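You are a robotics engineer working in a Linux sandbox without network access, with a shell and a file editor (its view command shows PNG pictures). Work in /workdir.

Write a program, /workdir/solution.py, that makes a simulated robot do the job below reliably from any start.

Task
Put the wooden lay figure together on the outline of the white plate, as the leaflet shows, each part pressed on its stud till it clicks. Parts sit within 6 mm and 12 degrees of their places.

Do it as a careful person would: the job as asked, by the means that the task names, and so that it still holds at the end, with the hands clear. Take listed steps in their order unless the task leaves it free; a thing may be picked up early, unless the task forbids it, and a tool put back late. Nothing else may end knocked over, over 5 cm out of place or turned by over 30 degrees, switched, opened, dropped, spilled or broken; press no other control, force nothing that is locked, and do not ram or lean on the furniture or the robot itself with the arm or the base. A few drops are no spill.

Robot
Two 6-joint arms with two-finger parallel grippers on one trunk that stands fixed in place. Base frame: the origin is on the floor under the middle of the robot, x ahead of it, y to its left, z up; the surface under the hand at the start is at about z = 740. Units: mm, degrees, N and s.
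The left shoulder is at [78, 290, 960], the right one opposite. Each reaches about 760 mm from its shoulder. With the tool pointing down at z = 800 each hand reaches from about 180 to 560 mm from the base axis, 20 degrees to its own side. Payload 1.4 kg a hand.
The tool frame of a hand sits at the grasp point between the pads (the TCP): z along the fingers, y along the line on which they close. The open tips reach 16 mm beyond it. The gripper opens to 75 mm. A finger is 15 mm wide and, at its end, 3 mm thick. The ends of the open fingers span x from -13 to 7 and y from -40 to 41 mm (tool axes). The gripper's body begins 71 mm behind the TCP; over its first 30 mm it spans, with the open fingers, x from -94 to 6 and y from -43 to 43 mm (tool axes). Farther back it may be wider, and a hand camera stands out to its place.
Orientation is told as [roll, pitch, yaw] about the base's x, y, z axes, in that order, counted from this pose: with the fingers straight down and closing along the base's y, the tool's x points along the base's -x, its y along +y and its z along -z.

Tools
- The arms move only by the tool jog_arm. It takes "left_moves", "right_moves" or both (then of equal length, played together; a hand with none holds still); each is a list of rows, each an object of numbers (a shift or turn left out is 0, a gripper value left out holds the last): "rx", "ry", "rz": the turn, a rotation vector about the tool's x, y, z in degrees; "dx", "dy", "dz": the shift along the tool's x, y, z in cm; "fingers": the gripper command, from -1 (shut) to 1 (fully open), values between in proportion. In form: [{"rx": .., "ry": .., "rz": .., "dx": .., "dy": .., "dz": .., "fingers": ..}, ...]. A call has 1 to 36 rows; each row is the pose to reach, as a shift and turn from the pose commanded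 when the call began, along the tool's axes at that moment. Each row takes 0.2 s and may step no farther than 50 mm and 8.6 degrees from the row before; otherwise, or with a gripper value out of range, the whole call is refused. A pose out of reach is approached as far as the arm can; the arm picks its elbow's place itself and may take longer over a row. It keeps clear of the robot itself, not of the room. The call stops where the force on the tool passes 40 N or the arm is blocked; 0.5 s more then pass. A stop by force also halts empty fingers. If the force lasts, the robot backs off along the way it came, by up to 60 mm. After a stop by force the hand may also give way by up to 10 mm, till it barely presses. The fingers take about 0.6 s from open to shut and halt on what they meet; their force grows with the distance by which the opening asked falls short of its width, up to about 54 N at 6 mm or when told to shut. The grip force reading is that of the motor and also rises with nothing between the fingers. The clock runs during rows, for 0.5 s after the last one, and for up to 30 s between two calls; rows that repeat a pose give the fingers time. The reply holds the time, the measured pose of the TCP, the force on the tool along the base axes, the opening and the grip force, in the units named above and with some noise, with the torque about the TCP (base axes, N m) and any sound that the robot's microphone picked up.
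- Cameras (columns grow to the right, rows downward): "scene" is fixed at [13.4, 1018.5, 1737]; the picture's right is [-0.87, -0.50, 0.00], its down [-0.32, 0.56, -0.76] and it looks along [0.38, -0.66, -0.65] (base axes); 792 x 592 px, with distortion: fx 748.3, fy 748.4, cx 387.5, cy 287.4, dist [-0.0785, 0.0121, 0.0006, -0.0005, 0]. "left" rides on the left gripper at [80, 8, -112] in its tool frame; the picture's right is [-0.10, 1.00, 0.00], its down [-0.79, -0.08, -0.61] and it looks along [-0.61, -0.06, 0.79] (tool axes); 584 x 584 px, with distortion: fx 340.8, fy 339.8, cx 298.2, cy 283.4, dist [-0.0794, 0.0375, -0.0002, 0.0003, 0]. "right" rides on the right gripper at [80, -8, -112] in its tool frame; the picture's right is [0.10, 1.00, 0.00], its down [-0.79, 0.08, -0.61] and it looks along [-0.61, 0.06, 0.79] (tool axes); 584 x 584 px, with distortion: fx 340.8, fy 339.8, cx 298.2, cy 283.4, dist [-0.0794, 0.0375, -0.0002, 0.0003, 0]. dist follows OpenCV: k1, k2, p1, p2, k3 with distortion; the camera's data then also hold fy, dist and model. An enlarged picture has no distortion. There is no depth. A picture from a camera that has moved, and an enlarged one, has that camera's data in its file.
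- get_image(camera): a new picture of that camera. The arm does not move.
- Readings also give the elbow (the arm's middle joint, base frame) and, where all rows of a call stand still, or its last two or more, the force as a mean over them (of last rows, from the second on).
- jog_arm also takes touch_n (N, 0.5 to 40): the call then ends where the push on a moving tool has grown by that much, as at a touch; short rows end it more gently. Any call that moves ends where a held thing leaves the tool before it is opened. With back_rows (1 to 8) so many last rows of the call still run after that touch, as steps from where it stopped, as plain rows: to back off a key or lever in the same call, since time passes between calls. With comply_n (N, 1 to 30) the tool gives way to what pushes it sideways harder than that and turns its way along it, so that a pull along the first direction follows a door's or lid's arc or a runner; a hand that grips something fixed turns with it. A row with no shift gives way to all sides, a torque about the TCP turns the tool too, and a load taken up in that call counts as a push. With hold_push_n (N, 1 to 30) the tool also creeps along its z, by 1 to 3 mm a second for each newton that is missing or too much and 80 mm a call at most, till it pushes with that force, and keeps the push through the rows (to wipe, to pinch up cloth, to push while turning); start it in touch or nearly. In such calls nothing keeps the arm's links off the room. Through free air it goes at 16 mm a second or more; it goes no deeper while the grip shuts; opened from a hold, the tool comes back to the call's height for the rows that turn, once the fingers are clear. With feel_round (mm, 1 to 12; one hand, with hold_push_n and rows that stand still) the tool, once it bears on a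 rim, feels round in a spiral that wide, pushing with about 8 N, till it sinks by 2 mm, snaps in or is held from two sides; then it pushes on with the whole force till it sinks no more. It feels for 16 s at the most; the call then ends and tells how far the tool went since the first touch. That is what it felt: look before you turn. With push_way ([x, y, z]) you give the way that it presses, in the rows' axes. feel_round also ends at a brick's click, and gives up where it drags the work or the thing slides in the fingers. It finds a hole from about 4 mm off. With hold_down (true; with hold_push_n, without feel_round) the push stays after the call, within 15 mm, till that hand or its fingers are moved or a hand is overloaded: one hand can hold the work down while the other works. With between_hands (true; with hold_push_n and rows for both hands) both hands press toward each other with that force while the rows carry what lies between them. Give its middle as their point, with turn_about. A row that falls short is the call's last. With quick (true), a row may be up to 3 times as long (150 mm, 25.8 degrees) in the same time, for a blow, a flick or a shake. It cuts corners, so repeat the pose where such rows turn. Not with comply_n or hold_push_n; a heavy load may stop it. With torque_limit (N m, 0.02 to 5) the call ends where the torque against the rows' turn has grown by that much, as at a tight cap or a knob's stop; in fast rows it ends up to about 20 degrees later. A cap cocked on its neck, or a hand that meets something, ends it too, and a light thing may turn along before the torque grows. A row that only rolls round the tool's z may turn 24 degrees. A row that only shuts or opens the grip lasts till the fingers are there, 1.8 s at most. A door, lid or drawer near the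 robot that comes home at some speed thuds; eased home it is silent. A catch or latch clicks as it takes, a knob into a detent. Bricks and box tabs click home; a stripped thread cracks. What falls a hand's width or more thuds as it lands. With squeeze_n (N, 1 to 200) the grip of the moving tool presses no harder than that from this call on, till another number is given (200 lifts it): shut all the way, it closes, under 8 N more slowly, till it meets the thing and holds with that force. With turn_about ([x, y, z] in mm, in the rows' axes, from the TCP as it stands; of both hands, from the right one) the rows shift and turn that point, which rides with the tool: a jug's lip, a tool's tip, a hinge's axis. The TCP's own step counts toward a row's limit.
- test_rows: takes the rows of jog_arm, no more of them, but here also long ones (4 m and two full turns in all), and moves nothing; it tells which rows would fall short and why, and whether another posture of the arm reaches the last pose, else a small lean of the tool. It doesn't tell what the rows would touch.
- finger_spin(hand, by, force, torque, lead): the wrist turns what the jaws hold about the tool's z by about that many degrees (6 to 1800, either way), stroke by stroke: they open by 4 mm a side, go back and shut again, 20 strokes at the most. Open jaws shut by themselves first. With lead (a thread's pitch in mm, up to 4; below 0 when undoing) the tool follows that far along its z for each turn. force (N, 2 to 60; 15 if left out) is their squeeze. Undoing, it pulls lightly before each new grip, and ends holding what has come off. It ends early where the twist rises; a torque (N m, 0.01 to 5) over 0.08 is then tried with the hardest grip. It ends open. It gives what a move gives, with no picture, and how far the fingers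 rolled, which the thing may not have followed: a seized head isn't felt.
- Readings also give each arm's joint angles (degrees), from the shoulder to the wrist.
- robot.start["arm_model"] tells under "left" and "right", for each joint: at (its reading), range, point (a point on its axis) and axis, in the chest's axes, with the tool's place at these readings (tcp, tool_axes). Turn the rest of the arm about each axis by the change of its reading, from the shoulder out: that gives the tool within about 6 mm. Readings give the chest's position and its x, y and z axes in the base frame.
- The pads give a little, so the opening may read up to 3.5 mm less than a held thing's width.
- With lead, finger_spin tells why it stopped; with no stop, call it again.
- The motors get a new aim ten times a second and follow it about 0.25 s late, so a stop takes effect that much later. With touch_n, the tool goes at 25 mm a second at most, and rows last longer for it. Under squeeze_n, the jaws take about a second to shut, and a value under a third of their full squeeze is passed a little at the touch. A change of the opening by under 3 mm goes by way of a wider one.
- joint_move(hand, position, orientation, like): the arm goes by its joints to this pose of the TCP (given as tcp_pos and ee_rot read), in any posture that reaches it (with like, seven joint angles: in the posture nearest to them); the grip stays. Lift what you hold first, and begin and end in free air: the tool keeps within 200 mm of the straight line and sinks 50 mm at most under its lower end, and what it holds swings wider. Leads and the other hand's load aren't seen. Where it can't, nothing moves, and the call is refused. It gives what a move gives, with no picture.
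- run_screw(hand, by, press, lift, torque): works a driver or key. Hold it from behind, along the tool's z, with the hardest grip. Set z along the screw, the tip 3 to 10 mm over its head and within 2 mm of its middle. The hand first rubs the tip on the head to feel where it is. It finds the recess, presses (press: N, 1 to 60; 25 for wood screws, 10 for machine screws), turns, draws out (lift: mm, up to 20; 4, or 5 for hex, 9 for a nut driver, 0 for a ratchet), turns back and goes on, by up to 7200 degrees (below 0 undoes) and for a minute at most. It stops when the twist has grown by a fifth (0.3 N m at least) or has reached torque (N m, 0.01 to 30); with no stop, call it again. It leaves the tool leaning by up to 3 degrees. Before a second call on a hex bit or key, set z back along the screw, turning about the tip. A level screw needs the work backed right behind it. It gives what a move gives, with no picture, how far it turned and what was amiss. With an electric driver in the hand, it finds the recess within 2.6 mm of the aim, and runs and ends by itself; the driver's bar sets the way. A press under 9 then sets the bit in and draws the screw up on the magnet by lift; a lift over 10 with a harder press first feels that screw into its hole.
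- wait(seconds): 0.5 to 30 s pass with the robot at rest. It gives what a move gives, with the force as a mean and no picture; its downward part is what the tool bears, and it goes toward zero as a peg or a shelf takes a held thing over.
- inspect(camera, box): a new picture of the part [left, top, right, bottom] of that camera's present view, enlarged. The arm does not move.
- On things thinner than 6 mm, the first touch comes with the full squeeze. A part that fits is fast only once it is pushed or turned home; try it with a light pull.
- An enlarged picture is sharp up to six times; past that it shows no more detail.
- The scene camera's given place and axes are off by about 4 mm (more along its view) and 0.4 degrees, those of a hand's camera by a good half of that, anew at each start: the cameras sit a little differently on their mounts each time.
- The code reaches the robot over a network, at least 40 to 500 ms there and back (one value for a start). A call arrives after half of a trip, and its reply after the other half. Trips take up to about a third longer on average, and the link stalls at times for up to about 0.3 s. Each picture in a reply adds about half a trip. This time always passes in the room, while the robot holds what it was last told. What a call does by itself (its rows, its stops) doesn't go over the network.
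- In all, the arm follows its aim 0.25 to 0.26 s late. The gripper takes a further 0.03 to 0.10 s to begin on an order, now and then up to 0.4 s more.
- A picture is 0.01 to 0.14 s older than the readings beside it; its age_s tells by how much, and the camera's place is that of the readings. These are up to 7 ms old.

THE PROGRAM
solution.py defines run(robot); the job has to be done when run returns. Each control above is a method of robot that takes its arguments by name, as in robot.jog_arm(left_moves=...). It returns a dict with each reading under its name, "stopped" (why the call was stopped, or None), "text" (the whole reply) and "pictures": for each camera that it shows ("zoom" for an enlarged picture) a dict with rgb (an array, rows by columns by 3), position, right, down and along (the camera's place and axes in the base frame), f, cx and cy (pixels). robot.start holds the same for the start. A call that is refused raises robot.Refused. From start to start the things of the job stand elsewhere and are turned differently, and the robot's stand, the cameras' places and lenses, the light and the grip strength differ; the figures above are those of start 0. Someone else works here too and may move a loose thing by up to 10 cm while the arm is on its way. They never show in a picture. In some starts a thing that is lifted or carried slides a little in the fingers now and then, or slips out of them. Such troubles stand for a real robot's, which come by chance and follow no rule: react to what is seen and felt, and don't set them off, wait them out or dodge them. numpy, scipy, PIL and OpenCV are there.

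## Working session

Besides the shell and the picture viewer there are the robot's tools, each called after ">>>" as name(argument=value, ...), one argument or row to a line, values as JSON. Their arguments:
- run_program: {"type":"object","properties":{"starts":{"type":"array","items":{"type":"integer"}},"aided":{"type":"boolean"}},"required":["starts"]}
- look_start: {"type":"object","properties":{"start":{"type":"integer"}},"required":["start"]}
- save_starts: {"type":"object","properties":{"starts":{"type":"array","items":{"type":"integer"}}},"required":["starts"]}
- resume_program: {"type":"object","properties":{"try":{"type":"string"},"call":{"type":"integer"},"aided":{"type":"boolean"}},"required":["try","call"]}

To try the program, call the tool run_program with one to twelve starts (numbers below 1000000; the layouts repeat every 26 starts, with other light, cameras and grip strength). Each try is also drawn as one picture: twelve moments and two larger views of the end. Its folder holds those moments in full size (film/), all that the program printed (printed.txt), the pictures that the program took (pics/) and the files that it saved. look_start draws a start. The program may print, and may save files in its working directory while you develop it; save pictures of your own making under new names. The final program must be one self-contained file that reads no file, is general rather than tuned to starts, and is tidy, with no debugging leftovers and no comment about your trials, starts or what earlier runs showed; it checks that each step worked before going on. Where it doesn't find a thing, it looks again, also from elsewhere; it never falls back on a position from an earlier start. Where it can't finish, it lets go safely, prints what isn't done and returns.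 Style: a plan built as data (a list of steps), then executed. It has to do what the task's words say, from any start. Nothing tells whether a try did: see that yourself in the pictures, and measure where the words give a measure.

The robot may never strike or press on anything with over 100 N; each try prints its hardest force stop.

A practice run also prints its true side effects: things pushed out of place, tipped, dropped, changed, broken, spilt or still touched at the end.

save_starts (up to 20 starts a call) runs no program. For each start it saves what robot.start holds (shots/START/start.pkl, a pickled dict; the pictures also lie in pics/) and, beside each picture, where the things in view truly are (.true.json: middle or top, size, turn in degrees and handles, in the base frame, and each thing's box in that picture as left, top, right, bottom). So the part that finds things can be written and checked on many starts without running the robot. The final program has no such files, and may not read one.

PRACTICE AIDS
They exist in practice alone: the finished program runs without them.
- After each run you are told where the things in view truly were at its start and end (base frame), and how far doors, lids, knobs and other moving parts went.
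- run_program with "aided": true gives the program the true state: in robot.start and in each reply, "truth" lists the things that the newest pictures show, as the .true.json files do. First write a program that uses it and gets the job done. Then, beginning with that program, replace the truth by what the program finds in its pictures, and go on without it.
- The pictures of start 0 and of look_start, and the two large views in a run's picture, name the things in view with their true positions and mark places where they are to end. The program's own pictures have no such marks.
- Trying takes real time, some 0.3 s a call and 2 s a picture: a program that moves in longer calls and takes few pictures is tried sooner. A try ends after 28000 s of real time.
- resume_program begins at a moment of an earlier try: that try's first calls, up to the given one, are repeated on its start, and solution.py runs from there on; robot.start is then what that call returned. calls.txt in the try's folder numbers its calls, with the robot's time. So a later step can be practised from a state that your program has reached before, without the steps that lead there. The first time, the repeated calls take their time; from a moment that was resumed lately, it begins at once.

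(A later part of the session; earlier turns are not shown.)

View /workdir/tmp/p0.png

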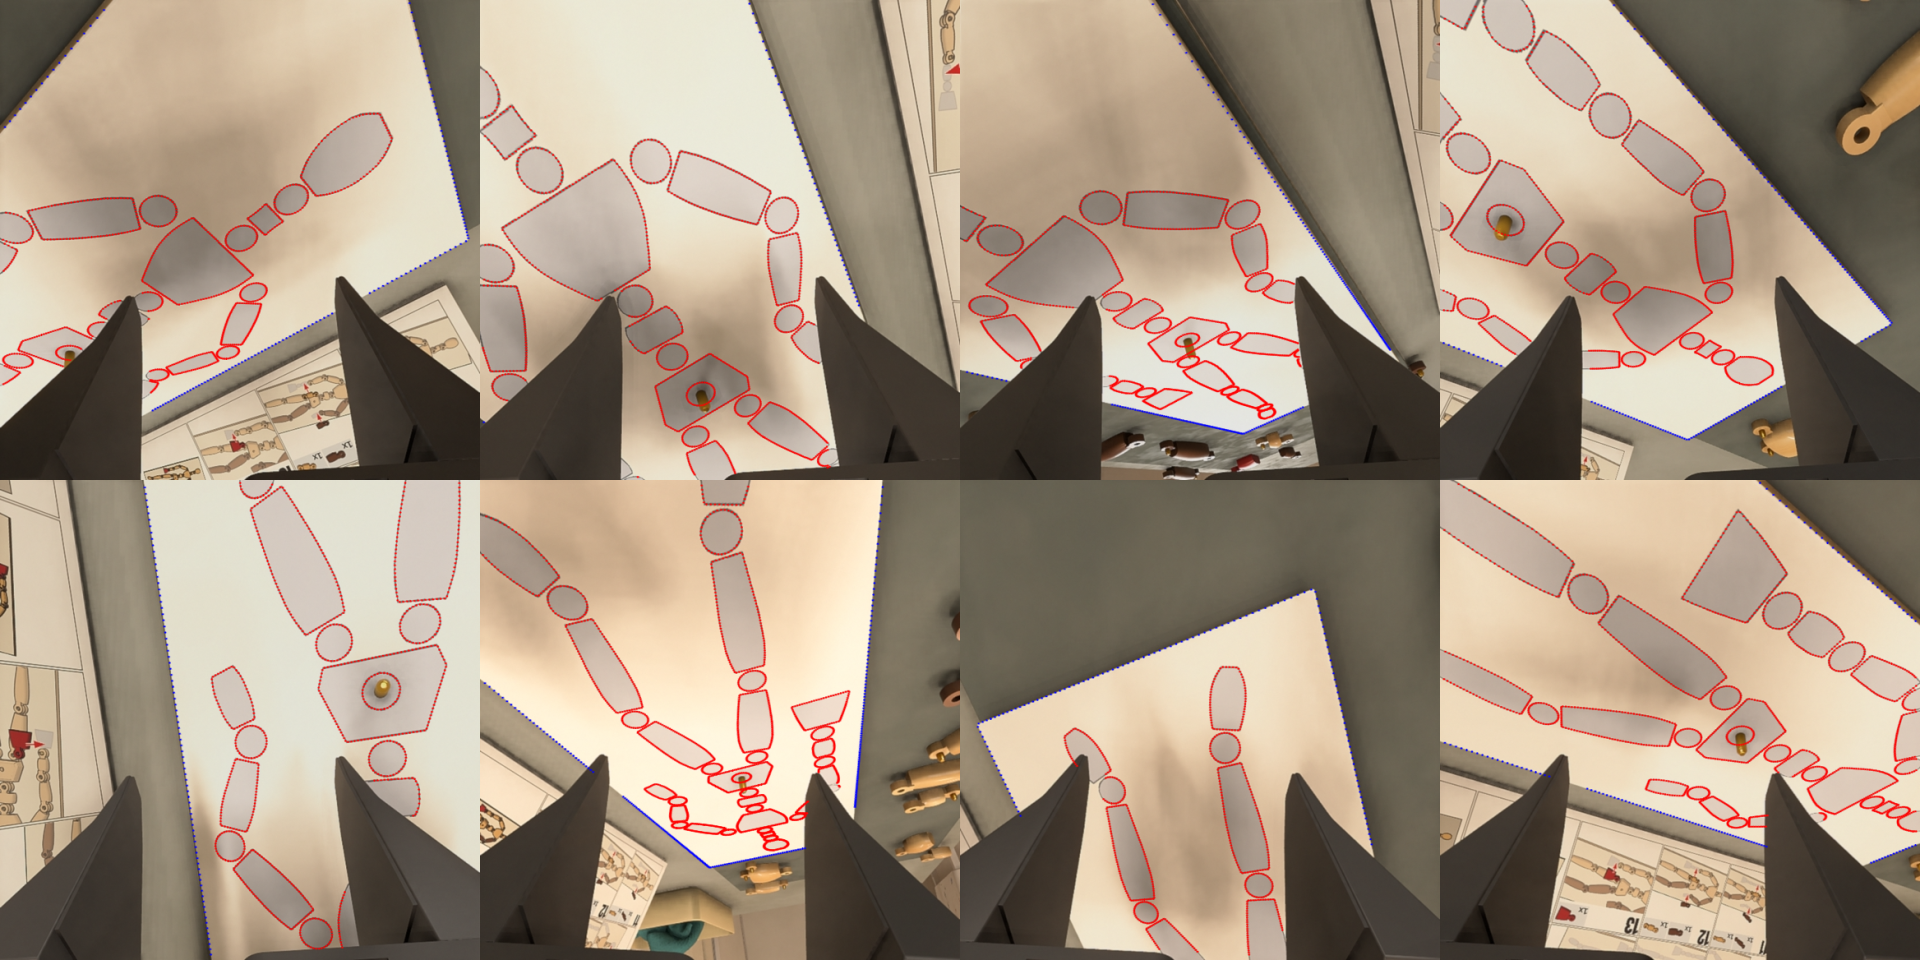

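```bash
cd /workdir; ls; ls src dev tmp runs; wc -l src/*.py dev/*.py; cat src/a_geometry.py src/b_kit.py
```

```text
dev
pics
runs
shots
solution.py
src
start0
tmp
dev:
__pycache__
ex.py
kin.py
load.py
shape0.py

runs:
002_start1
003_start0
004_start5
005_start5
006_start0
006_start1
006_start10
006_start11
006_start2
006_start3
006_start4
006_start5
006_start6
006_start7
006_start8
006_start9
007_start2
007_start8

src:
a_geometry.py
b_kit.py
c_arm.py
d_vision.py

tmp:
avg.npy
avg.png
avg.py
err0.py
err2.pkl
err8.pkl
extract.py
fit0.pkl
fit0.py
fit1.pkl
fit1.py
fitkin.py
grip.py
leaf.png
m0.png
m1.png
m2.png
mont2.py
mont3.py
mont4.py
montage.py
outline.pkl
p0.png
p1.png
p2.png
p3.png
p4.png
p5.png
prof.py
rect.py
rect0.png
rect1.png
rect10.png
rect11.png
rect2.png
rect3.png
rect4.png
rect5.png
rect6.png
rect7.png
rect8.png
rect9.png
   85 src/a_geometry.py
  249 src/b_kit.py
   63 src/c_arm.py
  176 src/d_vision.py
   31 dev/ex.py
   42 dev/kin.py
   17 dev/load.py
  103 dev/shape0.py
  766 total
"""Puts the wooden lay figure together on its plate.

Every part is found by fitting its solid model to the pictures.  The hand camera then tells where the held
part's eye lies against the stud, and the arm is corrected till the two agree before it presses.
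Lengths are in mm and angles in degrees; poses are 4 x 4 matrices in the base frame unless said otherwise.
"""
from dataclasses import dataclass
from functools import lru_cache

import cv2
import numpy as np
from numpy.linalg import inv, norm
from scipy.optimize import linear_sum_assignment
from scipy.spatial import ConvexHull
from scipy.spatial.transform import Rotation

cv2.setNumThreads(1)

# ------------------------------------------------------------------------------------------------ geometry

X, Y, Z = np.eye(3)


def unit(v):
    v = np.asarray(v, float)
    return v / np.maximum(norm(v, axis=-1, keepdims=True), 1e-12)


def turn(vector):
    """Rotation matrix of a rotation vector."""
    return Rotation.from_rotvec(vector, degrees=True).as_matrix()


def turn_of(R):
    return Rotation.from_matrix(R).as_rotvec(degrees=True)


def turn_between(a, b):
    axis = np.cross(a, b)
    return turn(unit(axis) * np.degrees(np.arctan2(norm(axis), np.dot(a, b))))


def pose(R=None, p=(0, 0, 0)):
    R, p = np.eye(3) if R is None else np.asarray(R), np.asarray(p, float)
    T = np.zeros(np.broadcast_shapes(R.shape[:-2], p.shape[:-1]) + (4, 4))
    T[..., :3, :3], T[..., :3, 3], T[..., 3, 3] = R, p, 1
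    return T


def apply(T, points):
    points = np.asarray(points, float)
    if points.ndim == 1:
        return T[..., :3, :3] @ points + T[..., :3, 3]
    return points @ np.swapaxes(T[..., :3, :3], -1, -2) + T[..., None, :3, 3]


def shifted(T, by):
    return pose(p=by) @ T


def turned_about(point, R):
    return pose(R, point - R @ point)


def heading(T):
    return np.degrees(np.arctan2(T[..., 1, 0], T[..., 0, 0]))


def tilt(T):
    return np.degrees(np.arccos(np.clip(T[..., 2, 2], -1, 1)))


def wrapped(angle):
    return (angle + 180) % 360 - 180


def blend(A, B, t):
    return pose(turn(t * turn_of(B[:3, :3] @ A[:3, :3].T)) @ A[:3, :3], A[:3, 3] + t * (B[:3, 3] - A[:3, 3]))


def gap(A, B):
    """Distance and angle between two poses."""
    return norm(A[:3, 3] - B[:3, 3]), norm(turn_of(A[:3, :3].T @ B[:3, :3]))


# ------------------------------------------------------------------------------------------------- the kit

LUG_RADIUS, LUG_TOP, EYE_BOTTOM, EYE_TOP, HOLE_RADIUS = 8.0, 7.5, 7.7, 15.5, 3.25
STUD_RADIUS, STUD_TOP, PLATE_STUD_TOP, BODY_START = 2.95, 15.0, 17.0, 9.5
PLATE_CORNERS = np.array([[-226, -95.6], [243.8, -95.6], [243.8, 99], [-226, 99]])
PELVIS_PLAN = np.array([[-20, 17], [-20, -17], [6, -27], [15, -24], [15, 24], [6, 27]])

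# Bodies: half widths at nine even stations; height at the start, the highest point and the end; the share of
# the height up to which the sides stand upright.
BODIES = {
    "waist": ([11, 12, 12.7, 13, 13, 13, 12.7, 12, 11], (17.6, 19, 17.6), .48),
    "chest": ([14, 17.1, 20, 22.8, 25, 26.3, 26.9, 26.7, 26], (18, 22, 20), .5),
    "neck": ([7.4, 7.2, 7.05, 7, 7, 7, 7.05, 7.2, 7.4], (17, 17, 17), .47),
    "head": ([7, 10.5, 12.9, 14.3, 14.9, 14.7, 13.9, 11.4, 7.2], (18, 22, 18), .44),
    "thigh": ([9.5, 11.1, 11.9, 11.8, 11.5, 10.8, 10, 9.1, 8], (18, 20, 16.8), .51),
    "shin": ([8.1, 9.4, 10, 9.8, 9.5, 8.8, 8, 7.2, 6.45], (16.7, 18, 15.6), .52),
    "foot": ([7, 7.85, 8.45, 8.8, 8.95, 8.7, 7.9, 6.4, 4.1], (15.2, 16, 14), .58),
    "upper arm": ([8, 8.8, 9.3, 9.45, 9.35, 9.1, 8.75, 8.15, 7.5], (16.7, 18, 16.2), .52),
    "forearm": ([7.05, 7.85, 8.35, 8.45, 8.15, 7.65, 7.2, 6.6, 6], (15.8, 17, 14.9), .59),
    "hand": ([6, 7, 7.75, 8, 8, 8, 7.75, 7, 6], (14, 16, 14), .59),
    "bag": ([12, 12.95, 13.9, 14.75, 15.6, 16.3, 16.9, 17.5, 18], (14.8, 16, 16), .65),
}

# The leaflet, step by step: the part, what it is pressed onto, where its eye and its far end lie on the outline
# (origin at the plate's stud, x towards the feet), and where its own studs stand.
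LEAFLET = [
    ("wooden pelvis", None, (0, 0), (25, 0), [(-30, 0), (25, -18), (25, 18)]),
    ("wooden waist", "wooden pelvis", (-30, 0), (-66, 2), [(-66, 2)]),
    ("wooden chest", "wooden waist", (-66, 2), (-130, 3), [(-130, 3), (-112, -36), (-112, 41)]),
    ("wooden neck", "wooden chest", (-130, 3), (-160, 1), [(-160, 1)]),
    ("wooden head", "wooden neck", (-160, 1), (-207, -2), []),
    ("dark thigh", "wooden pelvis", (25, 18), (103, 44), [(103, 44)]),
    ("pale thigh", "wooden pelvis", (25, -18), (106, -31), [(106, -31)]),
    ("dark shin", "dark thigh", (103, 44), (184, 34), [(184, 34)]),
    ("pale shin", "pale thigh", (106, -31), (188, -36), [(188, -36)]),
    ("dark foot", "dark shin", (184, 34), (222, 45), []),
    ("pale foot", "pale shin", (188, -36), (225, -50), []),
    ("dark upper arm", "wooden chest", (-112, 41), (-64, 80), [(-64, 80)]),
    ("pale upper arm", "wooden chest", (-112, -36), (-62, -72), [(-62, -72)]),
    ("dark forearm", "dark upper arm", (-64, 80), (-13, 62), [(-13, 62)]),
    ("pale forearm", "pale upper arm", (-62, -72), (-8, -68), [(-8, -68)]),
    ("dark hand", "dark forearm", (-13, 62), (23, 72), []),
    ("pale hand", "pale forearm", (-8, -68), (34, -68), [(34, -68)]),
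    ("red bag", "pale hand", (34, -68), (73, -68), []),
]

RIM, CREASE, LINE = 0, 1, 2  # kinds of contour: against the background, within a thing, printed


def ring(centre, radius, z, n=28):
    a = np.arange(n) * 2 * np.pi / n
    return np.c_[centre[0] + radius * np.cos(a), centre[1] + radius * np.sin(a), np.full(n, z)]


def prism(plan, z0, z1):
    return np.array([[*p[:2], z] for p in plan for z in (z0, z1)], float)


def bar(a, b, z0, z1):
    side = 5 * np.cross(Z, unit([*(b - a)[:2], 0]))[:2]
    return prism([a[:2] + side, a[:2] - side, b[:2] + side, b[:2] - side], z0, z1)


def stud(at, bottom, top):
    return np.vstack([ring(at, STUD_RADIUS, bottom, 12), ring(at, STUD_RADIUS, top - 2.5, 12), ring(at, 1.45, top, 12)])


def along(polygon, step):
    """Evenly spaced points and tangents round a closed polygon."""
    points, tangents = [], []
    for a, b in zip(polygon, np.roll(polygon, -1, 0)):
        n = max(1, round(norm(b - a) / step))
        points.append(a + np.outer((np.arange(n) + .5) / n, b - a))
        tangents.append(np.tile(unit(b - a), (n, 1)))
    return np.vstack(points), np.vstack(tangents)


class Solid:
    """A convex piece."""

    def __init__(self, points):
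        self.hull = ConvexHull(points)
        self.points = self.hull.points[self.hull.vertices]
        self.planes = np.unique(self.hull.equations.round(3), axis=0)
        self.centre = (self.points.min(0) + self.points.max(0)) / 2
        self.radius = norm(self.points - self.centre, axis=1).max()

    def depth(self, points):
        """How far outside the points lie (below 0: inside)."""
        return (points @ self.planes[:, :3].T + self.planes[:, 3]).max(-1)

    def crossed(self, points, eye, grow):
        """Which lines of sight meet the piece: in front of their point, and anywhere."""
        front, anywhere = np.zeros((2, len(points)), bool)
        rays = eye - points
        off = norm(np.cross(self.centre - points, rays), axis=1) / norm(rays, axis=1)
        k = np.flatnonzero(off < self.radius + grow + .1)
        if len(k):
            start = points[k] @ self.planes[:, :3].T + self.planes[:, 3]
            rate = rays[k] @ self.planes[:, :3].T + 1e-9
            t = (grow - start) / rate
            enter, leave = np.where(rate < 0, t, -9).max(1), np.where(rate > 0, t, 9).min(1)
            anywhere[k] = enter < leave
            front[k] = anywhere[k] & (leave > 0) & (enter < 1) | (start.max(1) < .1)
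        return front, anywhere

    def edges(self, step):
        """Rows of point, tangent, the normals of the two faces and length along the piece's edges."""
        hull, rows = self.hull, []
        normals = hull.equations[:, :3]
        for face, (corners, neighbours) in enumerate(zip(hull.simplices, hull.neighbors)):
            for k, other in enumerate(neighbours):
                if other > face and normals[face] @ normals[other] < .99999:
                    a, b = hull.points[corners[k - 1]], hull.points[corners[k - 2]]
                    length = norm(b - a)
                    n = max(1, round(length / step))
                    rest = [*((b - a) / length), *normals[face], *normals[other], length / n]
                    rows += [[*(a + (i + .5) / n * (b - a)), *rest] for i in range(n)]
        return np.array(rows)


@dataclass
class Contour:
    points: np.ndarray
    normals: np.ndarray  # across both the edge and the line of sight, outwards
    kinds: np.ndarray
    lengths: np.ndarray

    def __getitem__(self, k):
        return Contour(self.points[k], self.normals[k], self.kinds[k], self.lengths[k])

    def moved(self, T):
        return Contour(apply(T, self.points), self.normals @ T[:3, :3].T, self.kinds, self.lengths)

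    @staticmethod
    def of(points, tangents, outwards, kinds, lengths, eye):
        normals = unit(np.cross(tangents, eye - points))
        normals *= np.where((normals * outwards).sum(1) < 0, -1, 1)[:, None]
        return Contour(points, normals, kinds, lengths)

    @staticmethod
    def joined(contours):
        return Contour(*(np.concatenate(field) for field in zip(*(vars(c).values() for c in contours))))


class Shape:
    """Convex pieces, with the rims of a hole through them at the given heights."""

    def __init__(self, pieces, hole=()):
        self.solids = [Solid(p) for p in pieces]
        self.corners = np.vstack([s.points for s in self.solids])
        self.middle = (self.corners.min(0) + self.corners.max(0)) / 2
        self.radius = norm(self.corners - self.middle, axis=1).max()
        edges = [s.edges(1.0) for s in self.solids]
        owners = [np.full(len(e), i) for i, e in enumerate(edges)]
        for z, up in zip(hole, (-Z, Z)):
            points, tangents = along(ring((0, 0), HOLE_RADIUS, z, 20), 9)
            edges.append(np.c_[points, tangents, np.tile([*up, *up, 1.5], (len(points), 1))])
            owners.append(np.full(len(points), -1))
        self.edge, self.owner = np.vstack(edges), np.concatenate(owners)
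        self.sharp = ((self.edge[:, 6:9] * self.edge[:, 9:12]).sum(1) < .6) | (self.owner < 0)

    def hides(self, points, eye, grow):
        hidden = np.zeros(len(points), bool)
        rays = eye - points
        k = np.flatnonzero(norm(np.cross(self.middle - points, rays), axis=1) < (self.radius + grow) * norm(rays, axis=1))
        if len(k):
            for solid in self.solids:
                hidden[k] |= solid.crossed(points[k], eye, grow)[0]
        return hidden

    def contour(self, eye):
        rays = eye - self.edge[:, :3]
        first, second = (self.edge[:, 6:9] * rays).sum(1) > 0, (self.edge[:, 9:12] * rays).sum(1) > 0
        k = np.flatnonzero((first != second) | (self.sharp & first & second))
        edge, owner, rim = self.edge[k], self.owner[k], (first != second)[k]
        seen = np.ones(len(k), bool)
        for i, solid in enumerate(self.solids):
            others = np.flatnonzero((owner != i) & seen)
            lifted = edge[others, :3] + .2 * edge[others, 6:9] * (owner[others, None] < 0)
            front, anywhere = solid.crossed(lifted, eye, -.05)
            seen[others[front]] = False
            rim[others[anywhere]] = False
        edge = edge[seen]
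        return Contour.of(edge[:, :3], edge[:, 3:6], edge[:, 6:9] + edge[:, 9:12], np.where(rim[seen], RIM, CREASE),
                          edge[:, 12], eye)


class Part(Shape):
    """A part in its own frame: the origin under its eye, x along it, z up."""

    def __init__(self, name, parent, eye, end, studs):
        self.name, self.parent = name, parent
        shade, self.kind = name.split(" ", 1)
        self.colour = "pale" if shade == "wooden" else shade
        way = np.subtract(end, eye)
        self.length = norm(way)
        self.seat = pose(turn(Z * np.degrees(np.arctan2(way[1], way[0]))), [*eye, 0])
        self.studs = [apply(inv(self.seat), [*s, 0]) for s in studs]
        if self.kind == "pelvis":
            self.plan, hole, hub = PELVIS_PLAN, (0, 20), np.zeros(3)
            top = self.plan.mean(0) + .8 * (self.plan - self.plan.mean(0))
            pieces = [np.vstack([prism(self.plan, 0, 15.2), prism(top, 20, 20)])]
        else:
            widths, heights, upright = BODIES[self.kind]
            xs = np.linspace(BODY_START, self.length - (BODY_START if studs else 0), 9)
            self.plan = np.vstack([np.c_[xs, np.negative(widths)], np.c_[xs, widths][::-1]])
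            hole, hub = (EYE_BOTTOM, EYE_TOP), X * xs[4]
            pieces = [self.body(xs, np.array(widths), heights, upright),
                      prism(ring((0, 0), LUG_RADIUS, 0), EYE_BOTTOM, EYE_TOP), bar(4 * X, 11.5 * X, EYE_BOTTOM, EYE_TOP)]
        for at in self.studs:
            pieces += [prism(ring(at, LUG_RADIUS, 0), 0, LUG_TOP), stud(at, LUG_TOP, STUD_TOP),
                       bar(at, at + 14 * unit(hub - at), 0, LUG_TOP)]
        super().__init__(pieces, hole)

    @staticmethod
    def body(xs, widths, heights, upright):
        peak = widths.argmax()
        ends = np.where(np.arange(9) < peak, 0, -1)
        swell = (widths - widths[ends]) / np.maximum(widths[peak] - widths[ends], 1e-6)
        low = np.array(heights)[ends]
        arc, sections = np.linspace(0, np.pi, 11), []
        for x, w, h in zip(xs, widths, low + swell.clip(0, 1) * (heights[1] - low)):
            dome = h * (upright + (1 - upright) * np.sin(arc))
            sections += [np.c_[np.full(11, x), w * np.cos(arc), dome], [[x, w, 0], [x, -w, 0]]]
        return np.vstack(sections)


class Plate(Shape):
    """The white plate: its printed outline, its edges and its stud."""

    def __init__(self, parts):
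        super().__init__([stud((0, 0), 0, PLATE_STUD_TOP)])
        figures = [apply(p.seat, np.c_[p.plan, np.zeros(len(p.plan))]) for p in parts]
        figures += [ring(p.seat[:2, 3], 7.92, 0, 36) for p in parts]
        lines = [along(f, 1.5) for f in figures]
        border = along(np.c_[PLATE_CORNERS, np.zeros(4)], 3)
        self.points, self.tangents = (np.vstack(x) for x in zip(*lines, border))
        self.kinds = np.where(np.arange(len(self.points)) < len(self.points) - len(border[0]), LINE, CREASE)

    def contour(self, eye):
        return Contour.of(self.points, self.tangents, np.cross(self.tangents, Z), self.kinds,
                          np.full(len(self.points), 1.5), eye)


PARTS = {row[0]: Part(*row) for row in LEAFLET}
PLATE = Plate(PARTS.values())
```

```bash
cd /workdir; cat src/c_arm.py src/d_vision.py dev/load.py
```

```text
# ------------------------------------------------------------------------------------- the arms and grippers

SIDE = {"left": 1, "right": -1}
DOWN = np.diag([-1., 1, -1])  # the tool's axes at roll, pitch and yaw 0
UPPER_ARM, FOREARM, ELBOW_OFFSET, WRIST_LINK, HAND_LENGTH, HAND_OFFSET = 264.04, 252.21, 13.76, 74.05, 166.28, 44.0
JOINT_RANGE = np.array([[-148, 173], [-88, 118], [2, 175], [-88, 88], [2, 178], [-118, 118]])
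FULL_OPENING, FINGER_TIP = 75.0, 16.0


def joints_for(hand, T):
    """Joint angles and the stretch from shoulder to wrist for tool poses."""
    s, x, z = SIDE[hand], T[..., :3, 0], T[..., :3, 2]
    wrist = T[..., :3, 3] - HAND_LENGTH * z - HAND_OFFSET * x - [60, 300 * s, 960]
    bearing = np.arctan2(wrist[..., 1], wrist[..., 0])
    out = np.stack([np.cos(bearing), np.sin(bearing), 0 * bearing], -1)
    pitch = np.arctan2((z * out).sum(-1), z[..., 2]) % (2 * np.pi)
    r = np.hypot(wrist[..., 0], wrist[..., 1]) - 20 - WRIST_LINK * np.sin(pitch)
    h = wrist[..., 2] - WRIST_LINK * np.cos(pitch)
    stretch = np.hypot(r, h)
    bend = np.arccos(np.clip((stretch ** 2 - UPPER_ARM ** 2 - FOREARM ** 2) / (2 * UPPER_ARM * FOREARM), -1, 1))
    lift = np.arctan2(r, h) - np.arctan2(FOREARM * np.sin(bend), UPPER_ARM + FOREARM * np.cos(bend))
    swing = np.arcsin(np.clip((z * np.cross(Z, out)).sum(-1), -1, 1))
    x0 = np.cos(pitch)[..., None] * out - np.sin(pitch)[..., None] * Z
    roll = np.arctan2((x * np.cross(z, x0)).sum(-1), (x * x0).sum(-1))
    q = np.degrees(np.stack([-s * bearing, lift, bend, pitch - lift - bend, s * swing, -s * roll], -1))
    return q + [0, 0, ELBOW_OFFSET, -ELBOW_OFFSET, 90, 0], stretch


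def tool_for(hand, q):
    s = SIDE[hand]
    R = turn(-s * q[0] * Z)
    p = np.array([60, 300 * s, 960]) + 20 * R[:, 0]
    for angle, length in ((q[1], UPPER_ARM), (q[2] - ELBOW_OFFSET, FOREARM), (q[3] + ELBOW_OFFSET, WRIST_LINK)):
        R = R @ turn(angle * Y)
        p = p + length * R[:, 2]
    R = R @ turn(-s * (q[4] - 90) * X) @ turn(-s * q[5] * Z)
    return pose(R, p + HAND_LENGTH * R[:, 2] + HAND_OFFSET * R[:, 0])


def reachable(hand, T, margin=6.0, stretch_limit=509.0):
    q, stretch = joints_for(hand, T)
    return (stretch < stretch_limit) & ((q > JOINT_RANGE[:, 0] + margin) & (q < JOINT_RANGE[:, 1] - margin)).all(-1)


def read_tool(reading, hand):
    R = Rotation.from_euler("xyz", reading[hand + "_ee_rot"], degrees=True).as_matrix() @ DOWN
    return pose(R, reading[hand + "_tcp_pos"])


# A finger in sections: z, x from and to, and the inner and outer face counted from the pad.
FINGER = np.array([[16, -4, 6.5, 0, 2.8], [-12, -31, 6.5, .3, 7.5], [-36, -56, 6.5, .8, 16.5], [-54, -94, 6.5, 1, 23.5],
                   [-72, -96, 6.5, 1, 25]])


@lru_cache(maxsize=None)
def gripper_shape(opening):
    pieces = [prism([(-96, -46), (-96, 46), (8, -46), (8, 46)], -101, -66)]
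    for side in (-1, 1):
        corners = [[[x, side * (opening / 2 + y), z] for x in (x0, x1) for y in (y0, y1)] for z, x0, x1, y0, y1 in FINGER]
        pieces += [np.vstack(corners[:2]), np.vstack(corners[1:])]
    return Shape(pieces)


# -------------------------------------------------------------------------------------- fitting to pictures


def camera_pose(picture):
    R = np.array([picture["right"], picture["down"], picture["along"]], float).T
    return pose(Rotation.from_matrix(R).as_matrix(), picture["position"])


@dataclass
class Fit:
    T: np.ndarray
    share: float  # of the contour in sight that lies on an edge of the picture
    seen: float  # length of that contour
    spread: np.ndarray  # covariance of the turn and the shift


class View:
    """An enlarged (so undistorted) picture and the best known pose of its camera."""

    def __init__(self, picture, T=None):
        self.f, self.centre = picture["f"], np.array([picture["cx"], picture["cy"]])
        self.rgb = np.ascontiguousarray(picture["rgb"])
        self.size = np.array(self.rgb.shape[1::-1])
        self.T = camera_pose(picture) if T is None else T
        self.blind = []  # shapes and poses, in the camera's frame, that block the view
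        self.tone = np.log(self.rgb.astype(np.float32) + 12)
        self.smoothed = {}

    def image(self, blur):
        if blur not in self.smoothed:
            self.smoothed[blur] = cv2.GaussianBlur(np.sqrt(self.rgb.astype(np.float32) + 4), (0, 0), blur)
        return self.smoothed[blur]

    def pixels(self, local):
        return local[..., :2] / np.maximum(local[..., 2:], 1) * self.f + self.centre

    def project(self, points):
        return self.pixels(apply(inv(self.T), points))

    def inside(self, pixels, border=3):
        return ((pixels > border) & (pixels < self.size - 1 - border)).all(-1)

    def on_level(self, pixels, z):
        rays = np.concatenate([(pixels - self.centre) / self.f, np.ones_like(pixels[..., :1])], -1) @ self.T[:3, :3].T
        return self.T[:3, 3] + rays * (z - self.T[2, 3]) / np.minimum(rays[..., 2:], -1e-3)

    def outline(self, group, T, others=()):
        """What the camera sees of a group of placed shapes at the pose T, in the group's frame."""
        to_camera = inv(self.T) @ T
        eye = inv(to_camera)[:3, 3]
        blockers = [(s, inv(to_camera) @ at, 1.2) for s, at in self.blind] + [(s, inv(T) @ at, .6) for s, at in others]
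        found = []
        for shape, at in group:
            middle = apply(to_camera @ at, shape.middle)
            if shape is not PLATE and not self.inside(self.pixels(middle), -self.f * shape.radius / max(middle[2], 1)):
                continue
            contour = shape.contour(apply(inv(at), eye)).moved(at)
            local = apply(to_camera, contour.points)
            contour = contour[self.inside(self.pixels(local)) & (local[:, 2] > 30) & (local[:, 2] < 4000)]
            for other, where, grow in blockers + [(s, w, .6) for s, w in group if s is not shape]:
                back = inv(where)
                contour = contour[~other.hides(apply(back, contour.points), apply(back, eye), grow)]
            found.append(contour)
        return Contour.joined(found) if found else Contour(np.zeros((0, 3)), np.zeros((0, 3)), np.zeros(0), np.zeros(0))

    def profiles(self, contour, T, reach):
        """Edge strength across each contour point, out to reach pixels to both sides."""
        to_camera = inv(self.T) @ T
        local = apply(to_camera, contour.points)
        normals = unit((contour.normals @ to_camera[:3, :3].T)[:, :2])
        step = .5 if reach <= 4 else 1. if reach <= 12 else 2.
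        offsets = np.arange(-reach - 3 * step, reach + 3.1 * step, step)
        places = self.pixels(local)[:, None] + offsets[:, None] * normals[:, None]
        values = cv2.remap(self.image(max(.8, .8 * step)), places.astype(np.float32), None, cv2.INTER_LINEAR,
                           borderMode=cv2.BORDER_REPLICATE)
        slope = values[:, 4:-2] - values[:, 2:-4]
        strength = np.sqrt((slope ** 2).sum(2))
        kinds = contour.kinds[:, None]
        if reach > 4:
            warmer_inside = slope[..., 2] - slope[..., 0]
            strength = np.where(kinds == RIM, (2 * warmer_inside).clip(0) + .4 * strength, strength)
        grey = values.sum(2)
        line = (grey[:, :-6] + grey[:, 6:] - 2 * grey[:, 3:-3]).clip(0) * .3
        strength = np.where(kinds == LINE, line if reach <= 12 else slope.sum(2).clip(0) * .6, strength)
        return local, normals, offsets[3:-3], strength

    def edges(self, contour, T, reach):
        """For each contour point: the way to the likeliest edge in pixels, and whether there is one."""
        local, normals, offsets, strength = self.profiles(contour, T, reach)
        peaks = np.zeros_like(strength)
        peaks[:, 1:-1] = strength[:, 1:-1] * (strength[:, 1:-1] >= np.maximum(strength[:, :-2], strength[:, 2:]))
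        k = (np.sqrt(peaks) * np.exp(-.5 * (offsets / reach) ** 2)).argmax(1).clip(1, len(offsets) - 2)
        rows = np.arange(len(k))
        a, b, c = strength[rows, k - 1], strength[rows, k], strength[rows, k + 1]
        way = offsets[k] + (offsets[1] - offsets[0]) * np.clip(.5 * (a - c) / np.minimum(a - 2 * b + c, -1e-6), -.5, .5)
        return local, normals, way, peaks[rows, k] > .1

    def fit(self, group, T, sigma, reaches=(10, 6, 4, 3, 2), pivot=None, others=(), prior=None):
        """Refines the pose of a group.  sigma: how far it may turn and shift from the prior about the pivot."""
        prior = T if prior is None else prior
        pivot = group[0][0].middle if pivot is None else pivot
        stiffness = np.diag(1 / np.square(np.broadcast_to(sigma, 6).astype(float)))
        contour = drawn = None
        for reach in reaches:
            if contour is None or gap(drawn, T)[0] > 1.5 or gap(drawn, T)[1] > 2:
                contour, drawn = self.outline(group, T, others), T
            used = contour if reach <= 4 else contour[(contour.kinds != CREASE) | (group[0][0] is PLATE)]
            if len(used.points) < 12:
                return Fit(T, 0, 0, inv(stiffness))
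            local, normals, way, found = self.edges(used, T, reach)
            push = np.c_[normals, -(normals * local[:, :2]).sum(1) / local[:, 2]] * (self.f / local[:, 2:])
            push = push @ self.T[:3, :3].T
            centre = apply(T, pivot)
            J = np.c_[np.radians(np.cross(apply(T, used.points) - centre, push)), push]
            strayed = np.r_[turn_of(T[:3, :3] @ prior[:3, :3].T), centre - apply(prior, pivot)]
            trust = found * used.lengths * np.where(used.kinds == CREASE, .6, 1) / max(1, reach / 3) ** 2
            change = np.zeros(6)
            for softness in (.6, .4, .25, .25, .25):
                weights = trust / (1 + ((way - J @ change) / (softness * reach)) ** 2)
                information = J.T @ (J * weights[:, None]) + stiffness
                change = np.linalg.solve(information, J.T @ (weights * way) - stiffness @ strayed)
            T = shifted(turned_about(centre, turn(change[:3])), change[3:]) @ T
        good = found & (np.abs(way - J @ change) < .8)
        return Fit(T, used.lengths[good].sum() / used.lengths.sum(), used.lengths.sum(), inv(information))

    def slides(self, group, T, reach, others=(), count=3):
        """Poses that shift and roll the group's image, by up to reach pixels, onto the picture's edges."""
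        contour = self.outline(group, T, others)
        contour = contour[(contour.kinds != CREASE) | (group[0][0] is PLATE)]
        contour = contour[::len(contour.points) // 400 + 1]
        if len(contour.points) < 12:
            return [T]
        cell = max(2, round(reach / 16))
        small = cv2.resize(self.image(.6 * cell), None, fx=1 / cell, fy=1 / cell, interpolation=cv2.INTER_AREA)
        n = int(reach / cell) + 1
        slopes = np.stack([cv2.Sobel(small, cv2.CV_32F, *d, scale=.25) for d in ((1, 0), (0, 1))], -1)
        cues = np.stack([2 * (slopes[:, :, 2] - slopes[:, :, 0]), slopes.sum(2)])
        cues = np.pad(cues / (norm(cues, axis=-1, keepdims=True) + .5), ((0, 0), (n, n), (n, n), (0, 0)))
        windows = np.lib.stride_tricks.sliding_window_view(cues, (2 * n + 1, 2 * n + 1), (1, 2))
        to_camera = inv(self.T) @ T
        middle = apply(to_camera, contour.points).mean(0)
        tries = []
        for roll in (0, -3, 3) if reach > 25 else (0,):
            for scale in (1, .95, 1.05) if reach > 25 else (1,):
                moved = shifted(pose(turn(roll * unit(middle))), (scale - 1) * middle) @ to_camera
                pixels = self.pixels(apply(moved, contour.points))
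                k = self.inside(pixels, cell)
                normals = unit((contour.normals[k] @ moved[:3, :3].T)[:, :2]).astype(np.float32)
                column, row = (pixels[k] / cell).astype(int).T
                agree = np.einsum("nkij,nk->nij", windows[(contour.kinds[k] != RIM) * 1, row, column], normals)
                either = contour.kinds[k] == CREASE
                agree[either] = np.abs(agree[either])
                score = (agree.clip(0) ** 2).sum(0)
                for _ in range(count):
                    i, j = np.unravel_index(score.argmax(), score.shape)
                    tries.append((score[i, j], np.array([j - n, i - n]) * cell, moved))
                    score[max(i - 3, 0):i + 4, max(j - 3, 0):j + 4] = 0
        best = []
        for _, shift, moved in sorted(tries, key=lambda t: -t[0]):
            if all(norm(shift - other) > 3 * cell for other, _ in best):
                aim = np.r_[middle[:2] / middle[2] + shift / self.f, 1]
                best.append((shift, self.T @ pose(turn_between(unit(middle), unit(aim))) @ moved))
        return [T for _, T in best[:count]]

    def search(self, group, T, sigma, reach, enough=.7, **options):
        """Fits a group that may lie up to reach pixels from where it is expected."""
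        best = None
        for start in self.slides(group, T, reach, options.get("others", ())):
            fit = self.fit(group, start, sigma, (16, 12, 8, 6, 4, 3, 2), prior=T, **options)
            if best is None or fit.share > best.share:
                best = fit
            if best.share > enough:
                break
        return best


import glob,os
os.environ.setdefault('OMP_NUM_THREADS','1'); os.environ.setdefault('OPENBLAS_NUM_THREADS','1')
for _f in sorted(glob.glob('/workdir/src/*.py')): exec(compile(open(_f).read(),_f,'exec'))
import pickle,time
def overlay(view,items,scale=1.0,crop=None):
    im=cv2.resize(view.rgb[:,:,::-1],None,fx=scale,fy=scale,interpolation=cv2.INTER_CUBIC if scale>1 else cv2.INTER_AREA)
    for group,T,*o in items:
        c=view.outline(group,T,o[0] if o else ())
        for u,k in zip((view.project(apply(T,c.points))+.5)*scale-.5,c.kinds):
            cv2.circle(im,(int(u[0]*16),int(u[1]*16)),10,[(0,255,0),(255,0,0),(0,0,255)][int(k)],-1,cv2.LINE_AA,4)
    return im
def montage(ims,cols,path,size=None):
    size=size or ims[0].shape[1::-1]
    ims=[cv2.resize(i,size,interpolation=cv2.INTER_AREA) for i in ims]
    while len(ims)%cols: ims.append(np.zeros_like(ims[0]))
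    cv2.imwrite(path,np.vstack([np.hstack(ims[i:i+cols]) for i in range(0,len(ims),cols)]))
I4=np.eye(4)
```

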